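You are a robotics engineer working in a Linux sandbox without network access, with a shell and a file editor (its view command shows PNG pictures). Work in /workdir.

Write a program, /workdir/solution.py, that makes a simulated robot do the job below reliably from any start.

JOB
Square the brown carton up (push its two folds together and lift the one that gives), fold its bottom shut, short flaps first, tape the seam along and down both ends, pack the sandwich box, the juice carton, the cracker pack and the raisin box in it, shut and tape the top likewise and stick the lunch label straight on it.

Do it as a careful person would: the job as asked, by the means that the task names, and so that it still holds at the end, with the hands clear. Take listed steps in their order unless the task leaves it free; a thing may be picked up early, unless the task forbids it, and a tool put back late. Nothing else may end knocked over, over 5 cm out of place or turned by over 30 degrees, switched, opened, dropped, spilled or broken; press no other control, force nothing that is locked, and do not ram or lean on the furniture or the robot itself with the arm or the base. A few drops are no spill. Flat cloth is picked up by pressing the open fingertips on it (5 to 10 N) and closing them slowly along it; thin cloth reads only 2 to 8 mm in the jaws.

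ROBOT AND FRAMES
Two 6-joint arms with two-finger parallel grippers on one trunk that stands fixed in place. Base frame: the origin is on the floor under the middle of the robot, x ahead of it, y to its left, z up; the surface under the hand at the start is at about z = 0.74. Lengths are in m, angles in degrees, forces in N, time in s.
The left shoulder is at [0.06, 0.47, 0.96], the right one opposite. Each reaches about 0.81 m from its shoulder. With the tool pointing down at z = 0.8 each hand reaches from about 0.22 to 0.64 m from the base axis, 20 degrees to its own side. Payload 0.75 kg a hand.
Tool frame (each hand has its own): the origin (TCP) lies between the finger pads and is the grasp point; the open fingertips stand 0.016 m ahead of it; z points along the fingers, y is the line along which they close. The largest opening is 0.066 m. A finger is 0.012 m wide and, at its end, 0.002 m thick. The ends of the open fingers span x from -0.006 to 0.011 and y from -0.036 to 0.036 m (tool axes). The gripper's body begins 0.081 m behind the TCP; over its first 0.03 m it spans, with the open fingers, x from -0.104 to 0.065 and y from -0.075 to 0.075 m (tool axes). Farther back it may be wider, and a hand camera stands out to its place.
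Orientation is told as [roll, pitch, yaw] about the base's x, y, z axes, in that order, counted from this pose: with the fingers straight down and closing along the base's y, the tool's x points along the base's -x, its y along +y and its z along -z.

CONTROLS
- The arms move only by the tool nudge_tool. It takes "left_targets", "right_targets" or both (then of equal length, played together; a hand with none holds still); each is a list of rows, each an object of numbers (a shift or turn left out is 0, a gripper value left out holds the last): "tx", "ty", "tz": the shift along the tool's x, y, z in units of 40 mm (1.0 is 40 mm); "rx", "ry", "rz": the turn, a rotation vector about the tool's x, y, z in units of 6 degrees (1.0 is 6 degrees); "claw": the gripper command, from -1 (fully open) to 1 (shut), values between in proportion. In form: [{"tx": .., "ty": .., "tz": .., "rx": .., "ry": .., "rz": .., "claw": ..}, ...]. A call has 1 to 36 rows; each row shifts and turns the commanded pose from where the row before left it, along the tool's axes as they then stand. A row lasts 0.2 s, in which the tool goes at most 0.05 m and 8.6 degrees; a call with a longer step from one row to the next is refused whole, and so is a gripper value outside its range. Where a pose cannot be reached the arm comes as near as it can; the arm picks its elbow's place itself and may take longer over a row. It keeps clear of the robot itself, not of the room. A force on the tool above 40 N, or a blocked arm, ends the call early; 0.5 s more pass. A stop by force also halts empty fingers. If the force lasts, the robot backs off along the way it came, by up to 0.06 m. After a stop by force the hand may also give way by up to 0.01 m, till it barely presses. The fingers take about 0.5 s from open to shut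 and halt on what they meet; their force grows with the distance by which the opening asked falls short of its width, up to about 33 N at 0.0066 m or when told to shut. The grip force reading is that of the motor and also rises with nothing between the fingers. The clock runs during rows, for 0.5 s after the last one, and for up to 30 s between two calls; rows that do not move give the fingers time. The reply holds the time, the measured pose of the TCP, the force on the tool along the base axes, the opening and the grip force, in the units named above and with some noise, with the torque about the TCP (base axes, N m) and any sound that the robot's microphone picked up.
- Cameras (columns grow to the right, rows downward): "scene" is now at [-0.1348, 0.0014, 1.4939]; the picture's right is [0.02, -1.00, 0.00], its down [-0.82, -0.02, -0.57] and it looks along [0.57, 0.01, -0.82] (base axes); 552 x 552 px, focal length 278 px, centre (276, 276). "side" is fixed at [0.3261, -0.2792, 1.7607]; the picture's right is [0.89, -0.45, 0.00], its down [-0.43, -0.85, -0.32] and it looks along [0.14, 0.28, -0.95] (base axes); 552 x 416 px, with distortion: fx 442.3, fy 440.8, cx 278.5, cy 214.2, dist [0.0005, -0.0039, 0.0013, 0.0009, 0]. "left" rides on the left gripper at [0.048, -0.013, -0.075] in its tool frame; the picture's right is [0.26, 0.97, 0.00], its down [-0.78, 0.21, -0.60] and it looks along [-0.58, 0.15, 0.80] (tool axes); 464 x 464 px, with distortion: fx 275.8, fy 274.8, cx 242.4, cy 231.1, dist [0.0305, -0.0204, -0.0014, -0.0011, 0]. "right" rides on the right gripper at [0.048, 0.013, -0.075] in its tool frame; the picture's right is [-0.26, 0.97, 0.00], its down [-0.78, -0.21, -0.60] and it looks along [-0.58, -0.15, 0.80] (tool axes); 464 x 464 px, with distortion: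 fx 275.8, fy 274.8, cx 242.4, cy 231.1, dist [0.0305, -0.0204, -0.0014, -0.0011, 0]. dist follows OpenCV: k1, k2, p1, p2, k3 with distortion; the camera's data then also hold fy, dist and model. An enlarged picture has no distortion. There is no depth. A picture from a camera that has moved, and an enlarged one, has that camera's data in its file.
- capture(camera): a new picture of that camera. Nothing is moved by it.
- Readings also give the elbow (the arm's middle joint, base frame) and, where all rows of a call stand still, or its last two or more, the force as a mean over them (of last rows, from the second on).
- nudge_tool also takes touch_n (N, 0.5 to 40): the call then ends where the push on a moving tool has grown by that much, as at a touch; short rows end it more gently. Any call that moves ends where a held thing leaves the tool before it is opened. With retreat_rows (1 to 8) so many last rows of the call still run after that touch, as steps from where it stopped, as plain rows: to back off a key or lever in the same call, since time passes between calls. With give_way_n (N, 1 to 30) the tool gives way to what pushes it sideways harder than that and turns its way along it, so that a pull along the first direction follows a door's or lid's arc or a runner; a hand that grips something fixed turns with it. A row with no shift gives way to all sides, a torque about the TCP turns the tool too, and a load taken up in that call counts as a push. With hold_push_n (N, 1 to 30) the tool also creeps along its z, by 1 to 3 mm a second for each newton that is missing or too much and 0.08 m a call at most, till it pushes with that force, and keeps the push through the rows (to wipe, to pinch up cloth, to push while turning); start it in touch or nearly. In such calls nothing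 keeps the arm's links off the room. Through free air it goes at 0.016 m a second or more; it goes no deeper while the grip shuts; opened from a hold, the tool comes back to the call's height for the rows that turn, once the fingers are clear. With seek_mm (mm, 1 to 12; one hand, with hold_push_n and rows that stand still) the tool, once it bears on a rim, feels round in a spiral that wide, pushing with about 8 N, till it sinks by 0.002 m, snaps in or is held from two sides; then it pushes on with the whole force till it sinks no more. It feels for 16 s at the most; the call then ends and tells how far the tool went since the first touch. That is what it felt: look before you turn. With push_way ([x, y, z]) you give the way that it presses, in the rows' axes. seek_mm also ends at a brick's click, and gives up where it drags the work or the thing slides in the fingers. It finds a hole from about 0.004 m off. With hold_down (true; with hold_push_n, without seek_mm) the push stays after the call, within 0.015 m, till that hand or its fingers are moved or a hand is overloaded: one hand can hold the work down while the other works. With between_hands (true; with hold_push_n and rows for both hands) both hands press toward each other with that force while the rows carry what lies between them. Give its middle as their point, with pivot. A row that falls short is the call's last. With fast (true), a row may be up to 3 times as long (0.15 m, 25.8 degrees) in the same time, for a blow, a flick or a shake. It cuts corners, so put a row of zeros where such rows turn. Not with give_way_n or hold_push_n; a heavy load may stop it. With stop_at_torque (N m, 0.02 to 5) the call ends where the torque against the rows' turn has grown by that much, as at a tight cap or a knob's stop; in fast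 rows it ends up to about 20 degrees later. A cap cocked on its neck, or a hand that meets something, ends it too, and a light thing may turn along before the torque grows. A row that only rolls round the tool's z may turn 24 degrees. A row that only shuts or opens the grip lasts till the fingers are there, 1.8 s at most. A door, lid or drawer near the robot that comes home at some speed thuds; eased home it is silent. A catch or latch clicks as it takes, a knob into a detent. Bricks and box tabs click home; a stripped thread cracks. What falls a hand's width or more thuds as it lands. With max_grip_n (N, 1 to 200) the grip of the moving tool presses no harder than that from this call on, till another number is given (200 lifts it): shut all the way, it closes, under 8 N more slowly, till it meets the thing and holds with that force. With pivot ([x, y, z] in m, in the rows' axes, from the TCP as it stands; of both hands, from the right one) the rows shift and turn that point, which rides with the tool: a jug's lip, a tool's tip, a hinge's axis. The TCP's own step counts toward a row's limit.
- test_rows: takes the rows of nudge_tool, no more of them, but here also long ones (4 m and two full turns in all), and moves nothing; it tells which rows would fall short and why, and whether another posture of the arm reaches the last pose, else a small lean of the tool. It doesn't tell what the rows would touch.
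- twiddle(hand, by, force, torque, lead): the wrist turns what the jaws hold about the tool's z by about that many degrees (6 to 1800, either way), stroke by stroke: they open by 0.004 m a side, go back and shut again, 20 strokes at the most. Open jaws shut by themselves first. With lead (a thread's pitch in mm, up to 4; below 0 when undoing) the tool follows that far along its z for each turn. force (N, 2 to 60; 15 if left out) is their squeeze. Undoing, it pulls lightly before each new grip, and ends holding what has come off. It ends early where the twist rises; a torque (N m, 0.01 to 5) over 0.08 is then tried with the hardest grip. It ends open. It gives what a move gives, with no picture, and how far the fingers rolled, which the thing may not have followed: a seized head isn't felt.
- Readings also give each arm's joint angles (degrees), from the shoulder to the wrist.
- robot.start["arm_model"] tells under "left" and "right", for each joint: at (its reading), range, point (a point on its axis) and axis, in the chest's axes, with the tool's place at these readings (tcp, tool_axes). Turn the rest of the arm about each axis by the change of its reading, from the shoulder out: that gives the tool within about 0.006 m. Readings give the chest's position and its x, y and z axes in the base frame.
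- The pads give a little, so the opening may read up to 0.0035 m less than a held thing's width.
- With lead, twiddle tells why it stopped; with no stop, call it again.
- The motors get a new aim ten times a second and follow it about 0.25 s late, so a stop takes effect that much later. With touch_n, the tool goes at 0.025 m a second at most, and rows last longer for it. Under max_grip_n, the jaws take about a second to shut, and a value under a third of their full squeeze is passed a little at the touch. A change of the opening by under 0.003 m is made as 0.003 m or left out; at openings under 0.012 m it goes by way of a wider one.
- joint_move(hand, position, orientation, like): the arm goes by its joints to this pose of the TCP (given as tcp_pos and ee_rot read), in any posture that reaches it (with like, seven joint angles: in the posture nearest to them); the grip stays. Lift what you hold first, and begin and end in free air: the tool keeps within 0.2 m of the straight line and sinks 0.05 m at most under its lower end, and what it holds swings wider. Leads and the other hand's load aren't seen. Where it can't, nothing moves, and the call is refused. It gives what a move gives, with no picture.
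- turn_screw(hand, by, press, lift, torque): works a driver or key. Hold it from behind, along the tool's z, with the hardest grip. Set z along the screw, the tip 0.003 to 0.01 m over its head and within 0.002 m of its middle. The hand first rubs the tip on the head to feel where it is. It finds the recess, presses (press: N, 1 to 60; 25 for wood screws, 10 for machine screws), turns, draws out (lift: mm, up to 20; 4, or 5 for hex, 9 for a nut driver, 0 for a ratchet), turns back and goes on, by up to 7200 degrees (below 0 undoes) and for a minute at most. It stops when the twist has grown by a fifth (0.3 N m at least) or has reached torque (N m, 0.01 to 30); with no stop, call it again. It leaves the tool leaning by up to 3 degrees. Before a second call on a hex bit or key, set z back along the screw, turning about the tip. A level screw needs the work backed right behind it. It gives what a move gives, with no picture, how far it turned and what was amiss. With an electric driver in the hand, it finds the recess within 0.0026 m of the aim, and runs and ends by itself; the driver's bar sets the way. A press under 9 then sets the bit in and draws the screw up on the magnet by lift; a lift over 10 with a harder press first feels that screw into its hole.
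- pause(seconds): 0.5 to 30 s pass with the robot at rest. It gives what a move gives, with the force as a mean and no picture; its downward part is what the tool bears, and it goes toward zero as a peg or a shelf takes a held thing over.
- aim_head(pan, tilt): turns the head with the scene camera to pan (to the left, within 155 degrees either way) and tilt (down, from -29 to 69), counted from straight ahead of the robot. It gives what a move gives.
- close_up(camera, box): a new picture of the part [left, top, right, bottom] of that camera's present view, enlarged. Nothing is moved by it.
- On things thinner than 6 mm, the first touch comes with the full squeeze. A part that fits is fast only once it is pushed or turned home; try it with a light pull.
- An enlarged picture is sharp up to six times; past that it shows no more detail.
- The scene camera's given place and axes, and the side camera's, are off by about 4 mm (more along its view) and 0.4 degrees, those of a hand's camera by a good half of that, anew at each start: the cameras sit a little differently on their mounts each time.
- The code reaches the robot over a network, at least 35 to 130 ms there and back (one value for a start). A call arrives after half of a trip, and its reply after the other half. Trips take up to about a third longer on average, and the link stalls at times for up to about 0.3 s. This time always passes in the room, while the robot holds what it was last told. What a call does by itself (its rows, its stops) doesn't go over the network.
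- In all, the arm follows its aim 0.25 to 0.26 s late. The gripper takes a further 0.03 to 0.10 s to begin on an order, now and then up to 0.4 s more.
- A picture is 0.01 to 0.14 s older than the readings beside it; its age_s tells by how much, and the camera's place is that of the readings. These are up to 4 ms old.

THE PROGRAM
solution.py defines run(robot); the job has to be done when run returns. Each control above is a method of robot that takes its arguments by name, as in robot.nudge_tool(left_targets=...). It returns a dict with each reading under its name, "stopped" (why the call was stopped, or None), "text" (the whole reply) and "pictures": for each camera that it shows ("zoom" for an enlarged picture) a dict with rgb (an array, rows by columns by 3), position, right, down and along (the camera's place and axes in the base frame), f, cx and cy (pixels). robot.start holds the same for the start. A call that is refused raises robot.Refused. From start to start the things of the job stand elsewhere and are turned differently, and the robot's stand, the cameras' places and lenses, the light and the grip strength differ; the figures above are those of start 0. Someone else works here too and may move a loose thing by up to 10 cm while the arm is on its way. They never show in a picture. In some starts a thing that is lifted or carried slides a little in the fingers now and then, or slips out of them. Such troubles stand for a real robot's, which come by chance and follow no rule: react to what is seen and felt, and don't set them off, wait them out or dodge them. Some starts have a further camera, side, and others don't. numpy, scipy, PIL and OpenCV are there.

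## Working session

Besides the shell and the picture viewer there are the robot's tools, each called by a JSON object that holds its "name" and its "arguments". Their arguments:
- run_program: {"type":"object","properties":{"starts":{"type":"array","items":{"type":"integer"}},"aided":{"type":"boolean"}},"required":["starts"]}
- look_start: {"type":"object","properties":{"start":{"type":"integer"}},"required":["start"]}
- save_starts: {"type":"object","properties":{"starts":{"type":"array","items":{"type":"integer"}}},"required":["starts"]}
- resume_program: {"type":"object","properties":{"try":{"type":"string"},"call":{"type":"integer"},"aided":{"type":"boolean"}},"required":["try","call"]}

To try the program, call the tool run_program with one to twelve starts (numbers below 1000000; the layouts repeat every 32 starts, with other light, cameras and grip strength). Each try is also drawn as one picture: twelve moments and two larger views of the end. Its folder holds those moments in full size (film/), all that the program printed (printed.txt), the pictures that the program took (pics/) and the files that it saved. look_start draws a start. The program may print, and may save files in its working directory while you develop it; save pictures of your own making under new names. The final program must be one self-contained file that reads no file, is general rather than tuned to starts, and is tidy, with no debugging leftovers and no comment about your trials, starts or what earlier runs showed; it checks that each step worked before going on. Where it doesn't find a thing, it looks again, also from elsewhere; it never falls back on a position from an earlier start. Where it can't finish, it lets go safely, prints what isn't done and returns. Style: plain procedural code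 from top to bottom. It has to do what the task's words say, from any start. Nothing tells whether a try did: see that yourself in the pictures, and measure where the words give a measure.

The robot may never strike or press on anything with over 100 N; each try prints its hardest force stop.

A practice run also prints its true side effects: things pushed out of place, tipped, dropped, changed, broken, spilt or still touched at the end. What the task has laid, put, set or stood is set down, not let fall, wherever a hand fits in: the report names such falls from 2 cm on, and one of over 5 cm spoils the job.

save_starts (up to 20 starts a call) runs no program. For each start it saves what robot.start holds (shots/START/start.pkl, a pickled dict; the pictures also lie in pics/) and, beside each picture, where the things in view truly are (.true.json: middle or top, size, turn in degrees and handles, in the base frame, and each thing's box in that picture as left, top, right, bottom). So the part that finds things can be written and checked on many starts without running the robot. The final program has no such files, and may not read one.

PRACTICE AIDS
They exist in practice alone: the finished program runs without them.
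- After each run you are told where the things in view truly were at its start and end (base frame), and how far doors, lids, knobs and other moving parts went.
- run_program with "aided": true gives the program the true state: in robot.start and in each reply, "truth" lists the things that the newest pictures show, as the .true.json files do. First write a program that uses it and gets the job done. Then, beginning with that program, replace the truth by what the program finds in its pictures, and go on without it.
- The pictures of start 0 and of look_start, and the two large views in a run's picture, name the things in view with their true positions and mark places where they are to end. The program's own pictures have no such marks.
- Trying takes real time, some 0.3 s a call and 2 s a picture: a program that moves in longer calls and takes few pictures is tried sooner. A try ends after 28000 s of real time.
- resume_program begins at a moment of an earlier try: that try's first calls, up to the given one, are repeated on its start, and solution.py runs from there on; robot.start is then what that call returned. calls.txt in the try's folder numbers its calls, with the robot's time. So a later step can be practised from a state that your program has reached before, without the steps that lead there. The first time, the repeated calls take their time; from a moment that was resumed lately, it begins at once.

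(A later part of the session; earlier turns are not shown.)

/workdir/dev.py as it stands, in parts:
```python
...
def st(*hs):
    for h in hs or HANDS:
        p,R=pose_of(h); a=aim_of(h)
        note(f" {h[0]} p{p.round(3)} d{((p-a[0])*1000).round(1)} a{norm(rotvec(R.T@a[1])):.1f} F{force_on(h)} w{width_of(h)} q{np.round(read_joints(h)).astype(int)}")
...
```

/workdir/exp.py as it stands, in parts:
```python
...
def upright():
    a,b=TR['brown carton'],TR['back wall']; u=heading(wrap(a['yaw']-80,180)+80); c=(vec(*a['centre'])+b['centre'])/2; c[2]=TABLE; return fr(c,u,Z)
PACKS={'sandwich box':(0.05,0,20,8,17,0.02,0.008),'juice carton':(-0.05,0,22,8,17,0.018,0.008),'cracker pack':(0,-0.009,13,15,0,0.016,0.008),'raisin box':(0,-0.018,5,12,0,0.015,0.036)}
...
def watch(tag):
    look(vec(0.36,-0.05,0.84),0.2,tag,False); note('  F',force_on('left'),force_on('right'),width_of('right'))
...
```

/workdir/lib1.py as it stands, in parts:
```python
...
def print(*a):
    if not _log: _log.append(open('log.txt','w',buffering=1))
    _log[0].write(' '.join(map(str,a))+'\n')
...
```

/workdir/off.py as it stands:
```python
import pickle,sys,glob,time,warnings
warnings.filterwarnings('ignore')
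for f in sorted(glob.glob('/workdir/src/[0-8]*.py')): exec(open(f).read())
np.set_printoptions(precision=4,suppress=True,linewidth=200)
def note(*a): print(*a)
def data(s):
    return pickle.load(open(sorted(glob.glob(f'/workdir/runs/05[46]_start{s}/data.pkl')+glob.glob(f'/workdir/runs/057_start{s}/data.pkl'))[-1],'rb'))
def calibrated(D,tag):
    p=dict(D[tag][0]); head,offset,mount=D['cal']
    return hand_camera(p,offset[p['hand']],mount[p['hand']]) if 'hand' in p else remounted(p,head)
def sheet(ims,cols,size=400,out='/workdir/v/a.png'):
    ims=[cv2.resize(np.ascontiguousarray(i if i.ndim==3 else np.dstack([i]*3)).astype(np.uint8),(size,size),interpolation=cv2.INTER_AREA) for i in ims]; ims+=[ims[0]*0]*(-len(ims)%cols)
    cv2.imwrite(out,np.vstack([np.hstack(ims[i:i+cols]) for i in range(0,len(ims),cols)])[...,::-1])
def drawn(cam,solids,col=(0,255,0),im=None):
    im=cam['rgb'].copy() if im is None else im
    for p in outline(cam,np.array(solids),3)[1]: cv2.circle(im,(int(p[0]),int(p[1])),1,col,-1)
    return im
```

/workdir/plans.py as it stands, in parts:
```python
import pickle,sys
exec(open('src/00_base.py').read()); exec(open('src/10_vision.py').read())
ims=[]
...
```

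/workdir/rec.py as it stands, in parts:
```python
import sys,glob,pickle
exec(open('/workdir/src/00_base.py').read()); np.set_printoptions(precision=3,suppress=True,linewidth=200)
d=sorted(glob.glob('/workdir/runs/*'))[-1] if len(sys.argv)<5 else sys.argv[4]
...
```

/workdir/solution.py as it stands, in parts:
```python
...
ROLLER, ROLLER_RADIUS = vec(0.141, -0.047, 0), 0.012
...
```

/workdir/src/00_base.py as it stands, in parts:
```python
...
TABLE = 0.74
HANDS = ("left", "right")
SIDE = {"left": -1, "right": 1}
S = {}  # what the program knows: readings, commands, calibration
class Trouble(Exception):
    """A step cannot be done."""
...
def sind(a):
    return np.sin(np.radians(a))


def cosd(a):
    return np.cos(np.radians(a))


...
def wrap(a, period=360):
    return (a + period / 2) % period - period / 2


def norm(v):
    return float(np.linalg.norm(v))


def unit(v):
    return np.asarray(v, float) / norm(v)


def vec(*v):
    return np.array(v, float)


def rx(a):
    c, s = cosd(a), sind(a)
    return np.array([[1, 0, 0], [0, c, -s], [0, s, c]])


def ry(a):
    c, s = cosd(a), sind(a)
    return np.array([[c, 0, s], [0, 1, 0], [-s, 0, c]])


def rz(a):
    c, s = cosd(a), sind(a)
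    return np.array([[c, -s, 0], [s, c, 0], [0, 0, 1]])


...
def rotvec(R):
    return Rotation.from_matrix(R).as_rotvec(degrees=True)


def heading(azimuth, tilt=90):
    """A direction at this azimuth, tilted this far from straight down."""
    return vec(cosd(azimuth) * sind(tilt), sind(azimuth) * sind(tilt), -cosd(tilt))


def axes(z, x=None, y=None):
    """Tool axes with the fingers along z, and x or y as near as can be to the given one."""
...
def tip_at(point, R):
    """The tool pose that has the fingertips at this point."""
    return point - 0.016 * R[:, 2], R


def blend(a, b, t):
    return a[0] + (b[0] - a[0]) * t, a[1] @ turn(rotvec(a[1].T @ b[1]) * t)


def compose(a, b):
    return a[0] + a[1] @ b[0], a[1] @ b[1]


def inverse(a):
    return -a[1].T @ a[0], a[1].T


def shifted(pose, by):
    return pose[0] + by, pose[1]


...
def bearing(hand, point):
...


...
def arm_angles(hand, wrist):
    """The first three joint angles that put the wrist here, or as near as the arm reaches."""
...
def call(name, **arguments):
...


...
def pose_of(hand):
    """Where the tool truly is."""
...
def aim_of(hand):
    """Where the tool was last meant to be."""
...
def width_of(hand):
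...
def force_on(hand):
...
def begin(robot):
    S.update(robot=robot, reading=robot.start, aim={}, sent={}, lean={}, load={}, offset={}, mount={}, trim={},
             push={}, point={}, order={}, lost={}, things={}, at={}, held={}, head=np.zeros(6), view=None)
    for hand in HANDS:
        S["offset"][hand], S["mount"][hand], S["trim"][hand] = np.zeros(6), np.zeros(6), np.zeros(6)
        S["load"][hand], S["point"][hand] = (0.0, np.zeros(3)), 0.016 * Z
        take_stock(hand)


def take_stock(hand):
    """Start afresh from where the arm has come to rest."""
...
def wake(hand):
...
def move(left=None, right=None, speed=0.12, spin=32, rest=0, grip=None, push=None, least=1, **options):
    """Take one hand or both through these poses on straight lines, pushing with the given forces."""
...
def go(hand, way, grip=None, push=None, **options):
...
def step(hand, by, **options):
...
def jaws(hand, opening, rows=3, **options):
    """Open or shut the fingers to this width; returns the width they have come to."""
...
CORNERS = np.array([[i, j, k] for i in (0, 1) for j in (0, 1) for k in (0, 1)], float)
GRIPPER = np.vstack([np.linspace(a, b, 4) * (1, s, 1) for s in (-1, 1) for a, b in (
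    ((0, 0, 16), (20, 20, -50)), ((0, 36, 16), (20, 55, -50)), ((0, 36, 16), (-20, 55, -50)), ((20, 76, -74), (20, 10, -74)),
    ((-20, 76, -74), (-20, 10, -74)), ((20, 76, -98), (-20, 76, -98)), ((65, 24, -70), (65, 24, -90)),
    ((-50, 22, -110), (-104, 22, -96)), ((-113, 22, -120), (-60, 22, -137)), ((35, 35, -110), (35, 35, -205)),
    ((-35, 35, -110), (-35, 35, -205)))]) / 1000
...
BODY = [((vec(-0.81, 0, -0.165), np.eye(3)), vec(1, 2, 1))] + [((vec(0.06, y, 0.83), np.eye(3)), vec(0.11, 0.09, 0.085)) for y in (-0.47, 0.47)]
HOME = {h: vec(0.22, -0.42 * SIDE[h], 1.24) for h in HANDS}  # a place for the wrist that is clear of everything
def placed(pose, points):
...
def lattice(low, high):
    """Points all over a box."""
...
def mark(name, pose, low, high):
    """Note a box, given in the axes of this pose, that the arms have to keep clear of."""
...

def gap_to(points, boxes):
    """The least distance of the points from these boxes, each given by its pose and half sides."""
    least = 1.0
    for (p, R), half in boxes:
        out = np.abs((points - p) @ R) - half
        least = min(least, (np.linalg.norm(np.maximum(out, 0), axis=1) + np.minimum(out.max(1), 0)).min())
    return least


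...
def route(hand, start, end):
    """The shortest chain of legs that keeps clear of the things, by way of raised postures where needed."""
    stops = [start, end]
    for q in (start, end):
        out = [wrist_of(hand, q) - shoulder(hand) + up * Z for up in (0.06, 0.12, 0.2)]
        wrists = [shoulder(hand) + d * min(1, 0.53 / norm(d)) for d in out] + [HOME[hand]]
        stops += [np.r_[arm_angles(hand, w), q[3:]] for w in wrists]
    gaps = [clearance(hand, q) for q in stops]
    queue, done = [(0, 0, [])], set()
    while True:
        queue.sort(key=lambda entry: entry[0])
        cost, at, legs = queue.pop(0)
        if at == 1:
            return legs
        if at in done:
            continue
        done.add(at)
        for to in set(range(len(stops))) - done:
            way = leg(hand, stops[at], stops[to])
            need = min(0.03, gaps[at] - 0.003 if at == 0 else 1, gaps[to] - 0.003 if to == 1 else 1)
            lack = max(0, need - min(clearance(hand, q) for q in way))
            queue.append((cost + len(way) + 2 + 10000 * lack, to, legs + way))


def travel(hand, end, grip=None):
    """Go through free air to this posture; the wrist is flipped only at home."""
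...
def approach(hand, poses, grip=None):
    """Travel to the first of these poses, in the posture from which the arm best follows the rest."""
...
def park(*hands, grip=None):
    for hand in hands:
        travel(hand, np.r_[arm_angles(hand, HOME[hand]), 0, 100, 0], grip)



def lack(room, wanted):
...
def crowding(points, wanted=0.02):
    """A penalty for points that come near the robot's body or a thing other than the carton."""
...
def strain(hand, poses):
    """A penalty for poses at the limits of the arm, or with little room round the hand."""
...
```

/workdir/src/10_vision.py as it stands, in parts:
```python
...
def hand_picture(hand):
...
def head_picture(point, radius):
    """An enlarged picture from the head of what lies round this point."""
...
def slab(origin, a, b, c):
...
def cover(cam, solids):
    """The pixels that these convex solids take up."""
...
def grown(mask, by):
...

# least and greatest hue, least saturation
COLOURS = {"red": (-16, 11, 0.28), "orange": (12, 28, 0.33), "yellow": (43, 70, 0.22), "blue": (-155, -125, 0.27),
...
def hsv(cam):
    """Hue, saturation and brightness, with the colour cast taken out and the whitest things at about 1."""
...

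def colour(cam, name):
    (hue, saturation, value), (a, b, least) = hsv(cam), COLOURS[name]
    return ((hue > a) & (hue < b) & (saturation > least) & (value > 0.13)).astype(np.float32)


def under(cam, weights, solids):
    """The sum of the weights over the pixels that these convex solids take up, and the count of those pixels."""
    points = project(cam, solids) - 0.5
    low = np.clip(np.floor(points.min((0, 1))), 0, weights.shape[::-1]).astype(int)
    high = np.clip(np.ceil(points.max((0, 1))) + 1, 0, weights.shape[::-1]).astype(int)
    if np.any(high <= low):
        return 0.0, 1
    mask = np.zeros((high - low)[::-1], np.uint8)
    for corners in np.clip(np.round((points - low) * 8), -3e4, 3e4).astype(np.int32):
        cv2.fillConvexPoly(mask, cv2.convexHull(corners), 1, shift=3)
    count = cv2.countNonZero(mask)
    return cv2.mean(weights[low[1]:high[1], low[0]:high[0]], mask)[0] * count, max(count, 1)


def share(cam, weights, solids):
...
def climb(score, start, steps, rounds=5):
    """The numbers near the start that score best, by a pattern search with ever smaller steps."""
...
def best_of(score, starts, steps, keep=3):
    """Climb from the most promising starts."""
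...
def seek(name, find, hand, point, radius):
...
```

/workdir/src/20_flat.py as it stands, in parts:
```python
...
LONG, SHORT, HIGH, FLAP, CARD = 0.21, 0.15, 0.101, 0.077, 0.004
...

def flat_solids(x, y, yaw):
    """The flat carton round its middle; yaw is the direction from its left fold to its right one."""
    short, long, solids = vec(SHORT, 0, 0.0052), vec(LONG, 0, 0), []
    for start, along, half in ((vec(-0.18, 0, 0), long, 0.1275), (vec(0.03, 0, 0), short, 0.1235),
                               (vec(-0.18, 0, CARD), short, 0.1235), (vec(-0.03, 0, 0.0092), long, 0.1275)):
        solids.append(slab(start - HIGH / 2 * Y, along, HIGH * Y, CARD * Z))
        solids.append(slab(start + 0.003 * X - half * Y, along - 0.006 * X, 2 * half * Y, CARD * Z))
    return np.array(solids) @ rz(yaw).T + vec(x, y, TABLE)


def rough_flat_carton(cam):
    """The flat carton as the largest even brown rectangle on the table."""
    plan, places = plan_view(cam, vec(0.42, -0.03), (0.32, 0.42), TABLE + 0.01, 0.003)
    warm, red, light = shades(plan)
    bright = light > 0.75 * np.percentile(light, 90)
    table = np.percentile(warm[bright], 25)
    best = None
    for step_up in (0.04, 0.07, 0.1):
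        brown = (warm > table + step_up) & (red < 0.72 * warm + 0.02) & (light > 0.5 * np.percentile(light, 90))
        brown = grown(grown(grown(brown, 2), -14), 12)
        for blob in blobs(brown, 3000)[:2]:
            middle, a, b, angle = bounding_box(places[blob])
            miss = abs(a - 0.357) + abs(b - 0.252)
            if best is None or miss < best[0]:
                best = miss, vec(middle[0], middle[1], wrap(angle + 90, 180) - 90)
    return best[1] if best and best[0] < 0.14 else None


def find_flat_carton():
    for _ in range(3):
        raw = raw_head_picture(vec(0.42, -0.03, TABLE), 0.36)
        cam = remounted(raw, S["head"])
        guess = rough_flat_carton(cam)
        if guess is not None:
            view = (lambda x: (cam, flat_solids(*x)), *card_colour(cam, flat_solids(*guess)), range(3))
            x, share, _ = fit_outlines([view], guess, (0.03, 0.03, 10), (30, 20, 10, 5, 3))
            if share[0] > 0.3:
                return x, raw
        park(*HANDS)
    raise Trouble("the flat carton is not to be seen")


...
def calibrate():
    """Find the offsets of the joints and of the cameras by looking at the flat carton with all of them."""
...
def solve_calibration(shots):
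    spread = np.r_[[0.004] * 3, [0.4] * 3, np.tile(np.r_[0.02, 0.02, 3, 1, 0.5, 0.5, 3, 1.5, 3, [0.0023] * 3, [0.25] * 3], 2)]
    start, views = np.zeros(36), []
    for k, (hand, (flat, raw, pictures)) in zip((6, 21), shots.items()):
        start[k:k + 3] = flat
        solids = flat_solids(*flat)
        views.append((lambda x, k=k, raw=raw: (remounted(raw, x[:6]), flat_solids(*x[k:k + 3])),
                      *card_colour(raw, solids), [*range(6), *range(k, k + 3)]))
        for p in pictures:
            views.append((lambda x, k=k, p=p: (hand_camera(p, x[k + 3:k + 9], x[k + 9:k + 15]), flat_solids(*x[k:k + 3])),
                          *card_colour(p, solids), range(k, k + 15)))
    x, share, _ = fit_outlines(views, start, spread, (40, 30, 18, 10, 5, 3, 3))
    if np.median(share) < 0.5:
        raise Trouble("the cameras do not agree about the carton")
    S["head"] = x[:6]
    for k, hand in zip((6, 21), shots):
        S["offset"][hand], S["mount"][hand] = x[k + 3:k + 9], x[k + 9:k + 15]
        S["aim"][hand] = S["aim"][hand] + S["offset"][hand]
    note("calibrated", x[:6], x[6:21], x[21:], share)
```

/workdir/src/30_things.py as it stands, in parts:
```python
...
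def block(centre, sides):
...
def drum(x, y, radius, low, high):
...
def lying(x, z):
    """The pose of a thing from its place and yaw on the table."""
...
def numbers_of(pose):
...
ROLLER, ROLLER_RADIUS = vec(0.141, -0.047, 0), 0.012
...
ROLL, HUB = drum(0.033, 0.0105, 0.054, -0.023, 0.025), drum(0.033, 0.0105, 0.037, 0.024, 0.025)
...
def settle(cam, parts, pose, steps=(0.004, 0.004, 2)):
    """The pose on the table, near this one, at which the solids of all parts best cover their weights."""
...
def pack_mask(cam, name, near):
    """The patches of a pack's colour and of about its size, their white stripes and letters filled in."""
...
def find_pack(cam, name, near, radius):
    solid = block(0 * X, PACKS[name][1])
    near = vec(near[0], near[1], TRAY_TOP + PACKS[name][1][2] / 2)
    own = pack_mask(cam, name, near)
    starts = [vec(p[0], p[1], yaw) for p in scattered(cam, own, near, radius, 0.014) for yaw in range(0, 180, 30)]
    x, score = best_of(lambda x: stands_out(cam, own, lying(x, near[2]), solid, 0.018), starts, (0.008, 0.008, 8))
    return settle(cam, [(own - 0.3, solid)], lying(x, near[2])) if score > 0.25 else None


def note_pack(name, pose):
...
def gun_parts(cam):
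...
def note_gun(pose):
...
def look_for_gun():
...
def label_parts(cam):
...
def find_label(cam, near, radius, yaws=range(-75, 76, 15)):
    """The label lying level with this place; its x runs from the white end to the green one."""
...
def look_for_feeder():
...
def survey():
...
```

```bash
cd /workdir && python3 - <<'E'
s=open('src/10_vision.py').read()
a=s.index('# least and greatest hue'); b=s.index('def hsv')
s=s[:a]+'''# the range of hues, and the least saturation at each of them
COLOURS = {"red": ((-16, 11), (0.28, 0.28)), "orange": ((12, 28), (0.33, 0.33)), "yellow": ((34, 42, 46, 76), (0.62, 0.55, 0.14, 0.14)),
           "blue": ((-155, -125), (0.27, 0.27)), "green": ((105, 160), (0.25, 0.25)), "tape": ((20, 40), (0.56, 0.56)),
           "card": ((20, 46), (0.2, 0.2))}


'''+s[b:]
a=s.index('def colour('); b=s.index('def under')
s=s[:a]+'''def colour(cam, name):
    hue, saturation, value = hsv(cam)
    return ((saturation > np.interp(hue, *COLOURS[name], left=2, right=2)) & (value > 0.13)).astype(np.float32)


'''+s[b:]
open('src/10_vision.py','w').write(s)
s=open('src/30_things.py').read()
s=s.replace("    return settle(cam, [(own - 0.3","    S['sc']=score\n    return settle(cam, [(own - 0.3")
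open('src/30_things.py','w').write(s)
E
python3 t1.py | cut -c1-22 | paste - - ; sed -i "/S\['sc'\]=score/d" src/30_things.py
cat > t2.py <<'E'
exec(open('off.py').read())
STRAND=np.concatenate([drum(0.141,-0.047,0.012,-0.023,0.025)[0][::2][:10],drum(0.141,-0.047,0.012,-0.023,0.025)[0][1::2][:0]])
STRAND=drum(0.141,-0.047,0.012,-0.023,0.025).copy(); STRAND[0,14:22,:2]=(0.05,0.04)
GRIP=vec(-0.05,-0.017,-0.026)
def hanging(x):
    R=np.diag([1.,-1,-1])@ry(x[0]); R=np.column_stack([vec(cosd(x[0]),0,sind(x[0])),-Y,vec(sind(x[0]),0,-cosd(x[0]))])
    return (vec(0.053,-0.018,0.025)+R@vec(x[1],0,x[2]),R)
ims=[]
for s in [0,1,34,3,4,5,6,7,8,9,12]:
    D=data(s)
    if 'held a' not in D: continue
    c=calibrated(D,'held a'); tool=c['tool']; g=D['held a'][1]['red tape gun']
    tape=colour(c,'tape'); w=tape-(1-tape)*(hsv(c)[2]>0.3); w=w.astype(np.float32)
    sol=np.concatenate([ROLL,STRAND])
    x,b=climb(lambda x:under(c,w,placed(compose(tool,hanging(x)),sol))[0],(44,0,0),(3,0.006,0.006))
    G=compose(tool,hanging(x)); print(s,x,(G[0]-g['centre'])*1000,g['tilt'],g['yaw'],b/under(c,abs(w),placed(G,sol))[0],(placed(G,ROLLER)-vec(0.19,-0.22,0.92))*1000)
    ims.append(drawn(c,placed(G,sol)))
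sheet(ims[:8],4,380)
E
python3 t2.py
```

```text
0  2.0  1.5 -0.2 0.48 	 h -3.2  1.0  0.6 | -3
1 11.5  1.8  0.4 0.36 	 h  2.8 -3.0 -0.9 |  5
34  8.8 -1.7 -0.2 0.43	 h  2.3 -1.7 -1.0 | -1
3  1.0  1.3  0.0 0.37 	 h -4.0  1.3 -0.2 | -1
4 10.8  3.0 -3.1 0.39 	 h  4.3  6.0 -0.6 |  4
5  2.0 -0.5  0.2 0.43 	 h -3.5  0.0 -1.8 | -3
6  7.5  2.0 -0.4 0.49 	 h  3.5 -0.7 -1.2 |  1
7  0.8 -2.5  0.8 0.46 	 h -1.2 -5.5 -1.2 | -0
8  8.0  0.3  0.0 0.38 	 h  2.0  1.3  0.4 |  2
9 -2.2 -3.2  1.5 0.44 	 h -4.7 -4.2 -1.0 | -4
10  8.3  7.8  2.5 0.40	 h  3.8  4.5 -0.9 |  4
11  6.8 -1.7  0.0 0.43	 h  0.5 -1.0 -0.5 |  4
12  4.0  1.0  0.5 0.45	 h  1.0  1.0  0.1 |  1
14 10.8  2.0  0.0 0.49	 h  2.8  2.0  0.1 |  9
1 [40.25    0.0041  0.0056] [-5.3028 -4.3958 -3.4157] 88 -133.0 0.7304403318442885 [-10.4696 -21.224   -3.8334]
34 [43.625   0.024   0.0037] [  7.9269  -6.927  -24.6016] 90 166.0 0.7459236846528827 [ -6.4132 -10.0066 -23.3667]
3 [41.     -0.0019  0.0038] [-0.6097  0.2907  2.1151] 88 -129.0 0.7892028606314321 [ -7.7658 -16.0988   1.4937]
4 [39.875   0.0023  0.    ] [ 1.9992  2.2273 -0.046 ] 87 -130.0 0.800036842590034 [ -8.7407 -16.1166  -2.3137]
5 [42.3125  0.0056  0.003 ] [-4.503   2.5743 -5.8331] 88 -136.0 0.7497312939231088 [ -5.8371 -13.6871  -6.7029]
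6 [42.3125  0.027   0.0023] [ -2.1058  -5.8605 -25.6817] 90 -12.0 0.7326275178323091 [ -8.4959 -13.0939 -25.2114]
7 [38.5625  0.018   0.009 ] [ -5.0716  -6.1704 -11.8377] 85 -147.0 0.7471100088276093 [-14.2449 -30.3295 -17.8752]
8 [41.1875  0.0341  0.006 ] [ -0.8187  -5.2011 -32.3579] 88 -128.0 0.7596577651024112 [-11.7807 -22.665  -36.7194]
9 [41.75   -0.0071 -0.0011] [-6.286  -3.9806  5.6567] 89 -28.0 0.6335224630266952 [ -5.7039 -11.4598   8.9929]
```

View /workdir/v/a.png

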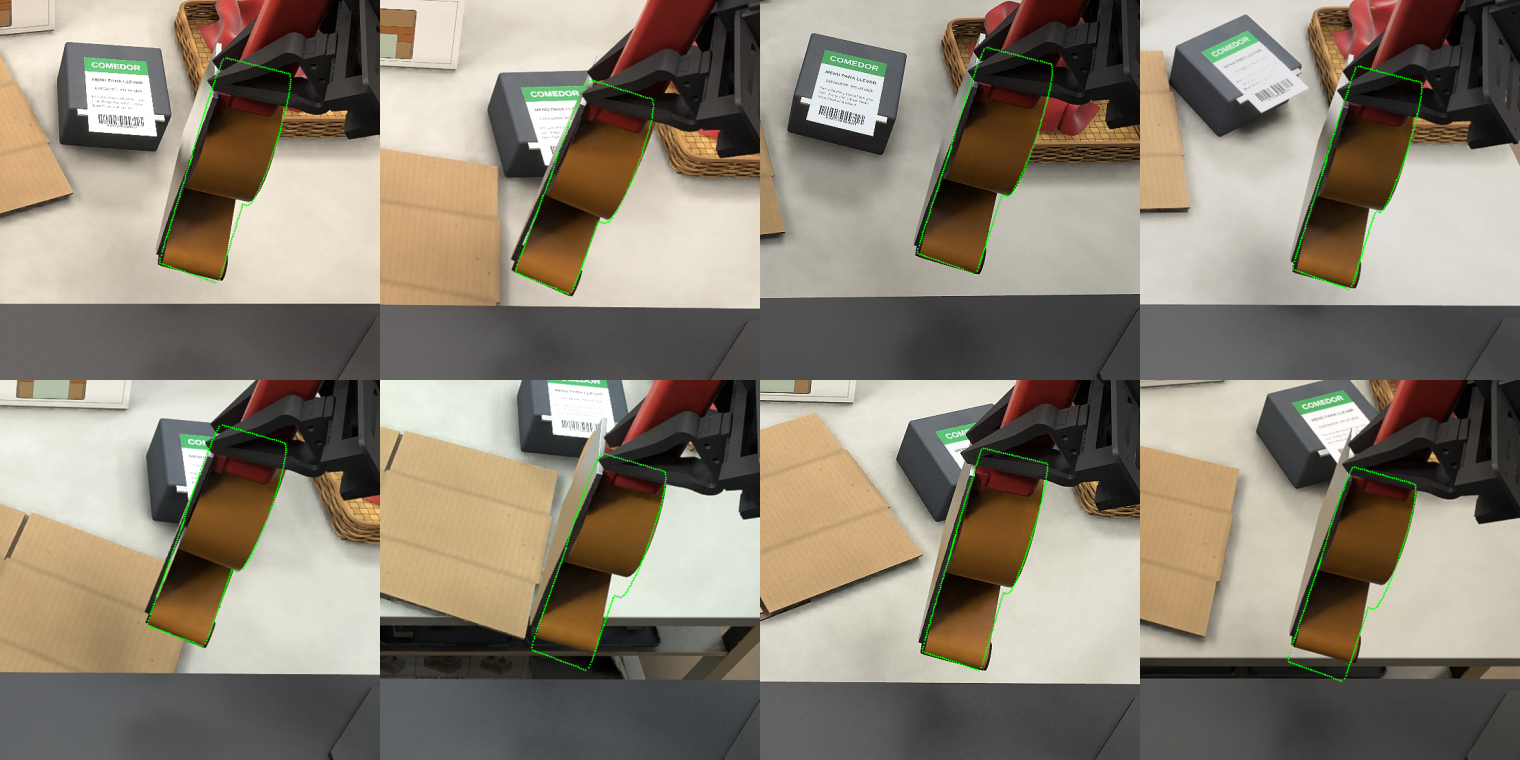

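```bash
cd /workdir && grep -h alpha runs/056_start{1,34,3,4,5,6,7,8,9}/log.txt | cut -c1-90; cat > t2.py <<'E'
exec(open('off.py').read())
STRAND=drum(0.141,-0.047,0.012,-0.023,0.025).copy(); STRAND[0,14:22,:2]=(0.06,0.045)
HALF=np.maximum(ROLL,(0.02,-1,-1))
def hanging(x):
    R=np.column_stack([vec(cosd(x[0]),0,sind(x[0])),-Y,vec(sind(x[0]),0,-cosd(x[0]))])
    return (vec(0.053,-0.018,0.025)+R@vec(0,x[1],x[2]),R)
ims=[]
for s in [0,1,34,3,4,5,6,7,8,9,12]:
    D=data(s)
    if 'held a' not in D: continue
    c=calibrated(D,'held a'); tool=c['tool']; g=D['held a'][1]['red tape gun']
    tape=colour(c,'tape'); w=tape-0.3
    sol=np.concatenate([HALF,STRAND])
    x,b=climb(lambda x:under(c,w,placed(compose(tool,hanging(x)),sol))[0],(44,0,0),(3,0.006,0.006))
    G=compose(tool,hanging(x)); print(s,x,(G[0]-g['centre'])*1000,g['tilt'],g['yaw'],share(c,tape,placed(G,sol)),(placed(G,ROLLER)-vec(0.19,-0.22,0.92))*1000)
    ims.append(drawn(c,placed(G,sol)))
sheet(ims[:8],4,380)
E
python3 t2.py
```

```text
[84] alpha [-1. -2.  1.] [ 0.0527 -0.0229  0.0242]
[84] alpha [22.  2. -1.] [ 0.0526 -0.0126  0.0236]
[84] alpha [ 5. -1. -0.] [ 0.0556 -0.0188  0.0234]
[84] alpha [-0. -3.  0.] [ 0.0551 -0.0174  0.0228]
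[82] alpha [15. -1.  1.] [ 0.0575 -0.0258  0.0205]
[84] alpha [-2.  0.  1.] [ 0.0469 -0.0202  0.0281]
[84] alpha [-0. -2.  0.] [ 0.051  -0.0282  0.0241]
[84] alpha [-0. -2.  0.] [ 0.0529 -0.0148  0.0247]
[84] alpha [-4.  0.  5.] [ 0.0462 -0.0259  0.0263]
1 [40.8125 -0.0026  0.0098] [-9.2929 -6.7883  0.8846] 88 -133.0 0.6613244042781444 [-13.8739 -22.3648   0.3854]
34 [46.25   -0.0143  0.009 ] [-7.061  -5.5822 -0.9274] 90 166.0 0.6556131260794473 [-18.6497  -2.8191   0.4354]
3 [42.125   0.      0.0098] [-3.2124 -5.2234  0.3637] 88 -129.0 0.6693522293405811 [ -9.1912 -19.1101  -0.3747]
4 [40.0625 -0.0015  0.0038] [-0.8675 -0.385   2.4595] 87 -130.0 0.6630129571365743 [-11.4115 -18.3124   0.1604]
5 [44.9375 -0.0026  0.0097] [-9.6809 -2.2829 -0.4732] 88 -136.0 0.677436950523006 [ -8.2637 -12.7003  -1.3664]
6 [44.     -0.0026  0.0053] [-5.2124 -6.8466  1.2614] 90 -12.0 0.6174875590149291 [ -9.8383 -10.3213   1.6716]
7 [38.75   -0.012   0.0109] [-15.8819  -1.2165   6.296 ] 85 -147.0 0.6802293563121578 [-24.8603 -24.9597   0.2141]
8 [41.5625 -0.0034  0.0067] [-3.1173 -2.8739  1.7413] 88 -128.0 0.6769149393368376 [-13.687  -19.5038  -2.668 ]
9 [42.6875  0.0049  0.003 ] [ -3.7942 -10.0269  -1.3773] 89 -28.0 0.6055542156220928 [ -2.2251 -15.4221   1.889 ]
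```

```bash
cd /workdir && python3 - <<'E'
s=open('src/20_flat.py').read()
a=s.index('def flat_solids'); b=s.index('def rough_flat_carton')
s=s[:a]+'''def flat_solids(x, y, yaw, angle=2):
    """The carton lying on a long wall, its short walls raised so far; yaw runs from its left fold to its right one."""
    short, long, solids = SHORT * vec(cosd(angle), 0, sind(angle)), LONG * X, []
    left, thick = vec(-0.18, 0, CARD), CARD * vec(-sind(angle), 0, cosd(angle))
    for start, along, across, half in ((-0.18 * X, long, CARD * Z, 0.1275), ((0.03 - thick[0]) * X, short, thick, 0.1235),
                                       (left, short, thick, 0.1235), (left + short, long, CARD * Z, 0.1275)):
        solids.append(slab(start - HIGH / 2 * Y, along, HIGH * Y, across))
        solids.append(slab(start + 0.003 * unit(along) - half * Y, along - 0.006 * unit(along), 2 * half * Y, across))
    return np.array(solids) @ rz(yaw).T + vec(x, y, TABLE)


'''+s[b:]
s=s.replace('''    note("calibrated", x[:6], x[6:21], x[21:], share)''','''    S["carton"] = np.r_[x[21:24], 2]
    note("calibrated", np.median(share))''').replace("x, share, _ =","x, agreement, _ =").replace("share[0]","agreement[0]").replace("np.median(share)","np.median(agreement)")
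open('src/20_flat.py','w').write(s)
E
cat > src/40_carton.py <<'E'


# -------------------------------------------------------- seeing the carton
# Its axes: the origin in the middle of the walls, x along the seam, z toward the end that is being worked on.

ON_FLAPS, ON_BOTTOM, ON_SIDE, ON_END = TABLE + vec(0.126, 0.052, 0.079, 0.109)  # heights of the origin
END, FLANK, LID, TIP = 0.109, 0.079, 0.053, 0.1275  # from the origin to a short wall, a long wall, shut flaps, open flaps
OPEN, CREASED, ROOF, SHUT = (0, 0, 0), (75, 0, 0), (75, 52, 52), (90, 90, 90)  # short flaps, right long flap, left long flap
TOWARD_ROBOT = (np.zeros(3), ry(-90))


def carton_solids(up, down):
    solids = []
    for s in (-1, 1):
        solids.append(slab(vec(-END, 0.075 * s, -0.0505), 2 * END * X, CARD * s * Y, 0.101 * Z))
        solids.append(slab(vec(0.105 * s, -FLANK, -0.0465), CARD * s * X, 2 * FLANK * Y, 0.093 * Z))
        for n, angles in ((1, up), (-1, down)):
            a, b = angles[0], angles[1 if s < 0 else 2]
            solids.append(slab(vec(0.105 * s, -0.072, 0.0465 * n), FLAP * vec(-s * sind(a), 0, n * cosd(a)), 0.144 * Y, CARD * vec(s * cosd(a), 0, n * sind(a))))
            solids.append(slab(vec(-0.102, 0.075 * s, 0.0505 * n), 0.204 * X, FLAP * vec(0, -s * sind(b), n * cosd(b)), CARD * vec(0, s * cosd(b), n * sind(b))))
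    return np.array(solids)


def standing(level, up):
    """The shape of the standing carton, for numbers that give its place, its yaw and perhaps its upper flaps' angles."""
    return lambda x: placed(lying(x, level), carton_solids(x[3:] if len(x) == 6 else up, OPEN if level == ON_FLAPS else SHUT))


def on_end(x):
    return placed(compose(lying(x, ON_END), TOWARD_ROBOT), carton_solids(OPEN, SHUT))


def as_tube(x):
    return flat_solids(*x[:3], np.clip(x[3], 2, 135))


def carton_picture():
    park(*HANDS)
    return head_picture(vec(*S["carton"][:2], TABLE + 0.08), 0.29)


def fit_carton(cam, shape, start):
    """The numbers for which this shape best covers the card in the picture, and the share of it that does not match."""
    card = colour(cam, "card")
    weights = card - (1 - card) * (hsv(cam)[2] > 0.3)
    steps = vec(0.012, 0.012, 6, 16, 16, 16)[:len(start)]

    def score(x):
        return under(cam, weights, shape(x))[0]

    def judged(x):
        x = climb(score, climb(score, x, steps, 3)[0], steps / 3, 4)[0]
        body = cover(cam, shape(x))
        return x, ((weights[body] < 0).sum() + (weights[grown(body, 12) & ~body] > 0).sum()) / max((weights[body] != 0).sum(), 1)

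    best = judged(np.array(start, float))
    if best[1] > 0.06:
        others = [np.r_[start[:3] + vec(a, b, yaw), start[3:]] for a in (-0.07, 0, 0.07) for b in (-0.07, 0, 0.07) for yaw in (-60, -30, 0, 30, 60, 90)]
        best = min(best, judged(best_of(score, others, steps, 2)[0]), key=lambda found: found[1])
    return best


def mark_carton(level, top):
    mark("carton", lying(S["carton"], level), (-END, -FLANK, TABLE - level), (END, FLANK, top))


def see_carton(level, up, facing, flaps=False):
    """The pose of the standing carton, its x about the given way; with `flaps`, also the angles of the upper flaps."""
    for _ in range(2):
        x, miss = fit_carton(carton_picture(), standing(level, up), np.r_[S["carton"][:2], facing + wrap(S["carton"][2] - facing, 180), up if flaps else []])
        seen("standing", x, miss, level)
        if miss < MATCH:
            S["carton"] = vec(x[0], x[1], facing + wrap(x[2] - facing, 180))
            mark_carton(level, TIP if up != SHUT else LID)
            return (lying(S["carton"], level), x[3:]) if flaps else lying(S["carton"], level)
    raise Trouble("the carton does not stand as it should")


MATCH = 0.14


# ------------------------------------------------- choosing where to work

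def best_place(cost, wish, steps):
    """The numbers near those wished for at which the cost is least."""
    def score(x):
        return -cost(x) - 0.02 * np.sum(((x - wish) / np.maximum(steps, 1e-9)) ** 2)

    x, value = climb(score, wish, steps, 3)
    note("place", x, round(cost(x), 2))
    return x


def cramped(x):
    """A penalty for a standing carton that is near other things or over the table's edge."""
    pose = lying(x, TABLE)
    sides = placed(pose, np.array([END * X, -END * X, FLANK * Y, -FLANK * Y]))
    return 4 * crowding(placed(pose, lattice((-END, -FLANK, 0), (END, FLANK, 0.07)))) + 10 * lack(sides[:, 0].min() - S["edge"], -0.005)


def strains(ways):
    return sum(strain(hand, way) for hand, way in ways.items())
E
cat > src/45_square.py <<'E'


# ---------------------------------------------- squaring up and turning over

OUTER_TIP = vec(0.002, -0.033, 0.016)


def on_flat(hand, flat, height=0.008):
    """The open fingertips pressed on the flat carton."""
    point = placed(lying(flat, TABLE), vec(-0.13 if hand == "left" else 0.09, -0.03, height))
    return tip_at(point, axes(heading(bearing(hand, point), 12), y=-heading(flat[2])))


def drag_way(flat, goal, bulge):
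    return [flat + (goal - flat) * t + np.r_[bulge, 0] * sind(180 * t) for t in np.linspace(0, 1, 7)]


def drag_flat(flat, goal):
    outline_points = lattice((-0.18, -TIP, 0.005), (0.18, TIP, 0.006))

    def cost(bulge):
        return sum(crowding(placed(lying(x, TABLE), outline_points), 0.015) for x in drag_way(flat, goal, bulge)[1:-1])

    way = drag_way(flat, goal, best_place(cost, vec(0, 0), (0.015, 0.015)))
    for h in HANDS:
        approach(h, [on_flat(h, flat, 0.07)] + [on_flat(h, x) for x in way], grip=0.066)
    move(*[on_flat(h, flat, 0.03) for h in HANDS])
    move(*[on_flat(h, flat) for h in HANDS], speed=0.04)
    move(*[[on_flat(h, x) for x in way] for h in HANDS], speed=0.05)
    move(*[on_flat(h, goal, 0.08) for h in HANDS])


def leaning(lean):
    return axes(vec(sind(lean), 0.15, -cosd(lean)), x=-Y)


def slid(angle, slide):
    """How far the bottom wall has been pushed to the right when the short walls are at this angle."""
    return np.interp(angle, slide[1:], (0, slide[0]))


def at_left_fold(flat, slide, angle, gap=0.0):
    point = vec(-0.18 + slid(angle, slide) - gap, 0, np.interp(angle, (14, 32, 60), (0.002, 0.007, 0.012)))
    return compose(lying(flat, TABLE), tip_at(point, leaning(np.interp(angle, (15, 50, 88), (20, 22, 43)))))


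def at_right_fold(flat, slide, angle, gap=0.0, lean=-24):
    point = vec(0.03 + slid(angle, slide) + SHORT * cosd(angle) + gap, 0, CARD + SHORT * sind(angle))
    return compose(lying(flat, TABLE), (point - leaning(lean) @ OUTER_TIP, leaning(lean)))


def squaring_ways(flat, slide, first=2):
    angles = np.linspace(first, 88, 4)
    return {"left": [at_left_fold(flat, slide, first, 0.015)] + [at_left_fold(flat, slide, a) for a in angles],
            "right": [at_right_fold(flat, slide, first, 0.015)] + [at_right_fold(flat, slide, a) for a in angles]
            + [at_right_fold(flat, slide, a, lean=-18) for a in (110, 134)]}


def middle_of_tube(x, slide=0.0):
    return compose(lying(x, ON_SIDE), ((slide - 0.075) * X, np.eye(3)))


def squaring_cost(x):
    flat, slide = x[:3], (x[3], 32, 80)
    room = 4 * crowding(placed(lying(flat, TABLE), lattice((-0.18, -TIP, 0.005), (0.18, TIP, 0.034))), 0.015)
    support = 10 * lack(placed(lying(flat, TABLE), np.array([(-0.18, -0.05, 0), (0.18, -0.05, 0)]))[:, 0].min() - S["edge"], 0.005)
    tube = middle_of_tube(flat, x[3])
    clamps = {h: [compose(tube, clamping(h, FIRST_ROLL, gap)) for gap in (0, 0.02)] for h in HANDS}
    return room + support + strains(squaring_ways(flat, slide)) + strains(clamps) + 10 * lack(0.14 - x[3], 0)


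def push_folds(flat, first, distance):
    """Push the folds together till the right one rises, lift it, and bend the walls on till they stay square."""
    slide, u = (distance, max(first, 32), max(first + 10, 80)), heading(flat[2])
    S["point"]["right"] = OUTER_TIP
    for h, way in squaring_ways(flat, slide, first).items():
        approach(h, [shifted(way[0], 0.08 * Z)] + way, grip=0 if h == "left" else 0.066)
    move(at_left_fold(flat, slide, first, 0.015), at_right_fold(flat, slide, first, 0.015), speed=0.08)
    move(at_left_fold(flat, slide, first), at_right_fold(flat, slide, first), speed=0.03)
    for angles, squeeze, press, options in (((2,), 22, 0, dict(least=8, rest=3)), ((6, 14), 22, 0, dict(speed=0.03, rest=2)),
                                            ((20, 26, 32), 6, 3, dict(speed=0.06)), ((42, 52, 62, 72, 80, 88), 2, 4, dict(speed=0.06))):
        angles = [a for a in angles if a >= first]
        if angles:
            move([at_left_fold(flat, slide, a) for a in angles], [at_right_fold(flat, slide, a) for a in angles],
                 push={"left": squeeze * u, "right": -squeeze * u - press * Z}, **options)
            watch(angles[-1])
    go("right", at_right_fold(flat, slide, 88, lean=-18), push=-1.5 * u - 9 * Z, least=3)
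    go("left", shifted(at_left_fold(flat, slide, 88, 0.02), 0.01 * Z), push=0 * Z)
    step("left", 0.15 * Z - 0.05 * u)
    S["carton"] = np.r_[flat + np.r_[distance * u[:2], 0], 90]
    mark("carton", lying(S["carton"], TABLE), (-0.18, -TIP, 0), (0.03, TIP, 0.158))
    park("left")
    arc = [at_right_fold(flat, slide, a, lean=-18) for a in np.linspace(88, 134, 7)]
    go("right", arc[1:], push=-u - 5 * Z, speed=0.07)
    call("pause", seconds=20)
    watch("over")
    go("right", arc[-2::-1], push=-4 * Z, speed=0.07)
    step("right", 0.02 * Z, push=0 * Z)
    S["point"]["right"] = 0.016 * Z
    step("right", 0.06 * Z + 0.08 * u)


def see_tube(cam):
    x, miss = min((fit_carton(cam, as_tube, np.r_[S["carton"][:3], angle]) for angle in (5, 85)), key=lambda found: found[1])
    seen("tube", x, miss)
    return x, miss


def square_up():
    x, miss = see_tube(carton_picture())
    if miss > MATCH:
        raise Trouble("the carton does not lie as it should")
    S["carton"] = x = np.r_[find_flat_carton()[0], 2] if x[3] < 7 else x
    mark("carton", lying(x, TABLE), (-0.18, -TIP, 0), (0.03 + SHORT * max(cosd(x[3]), 0), TIP, 0.008 + SHORT * sind(x[3])))
    if abs(x[3] - 90) < 7:
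        return True
    if x[3] > 2:
        slide = best_place(lambda s: strains(squaring_ways(x[:3], (s[0], x[3], x[3] + 10), min(x[3], 75))), vec(0), (0.02,))[0]
        return push_folds(x[:3], min(x[3], 75), np.clip(slide, 0, 0.13))
    here = np.r_[x[:3], best_place(lambda s: squaring_cost(np.r_[x[:3], s]), vec(0.12), (0.02,))]
    there = best_place(squaring_cost, vec(max(0.39, S["edge"] + 0.08), 0.02, -90, 0.12), (0.02, 0.02, 6, 0.02))
    apart = norm((here - there)[:3] * (1, 1, 0.003))
    if apart > 0.06 or (apart > 0.012 and squaring_cost(here) > squaring_cost(there) + 1):
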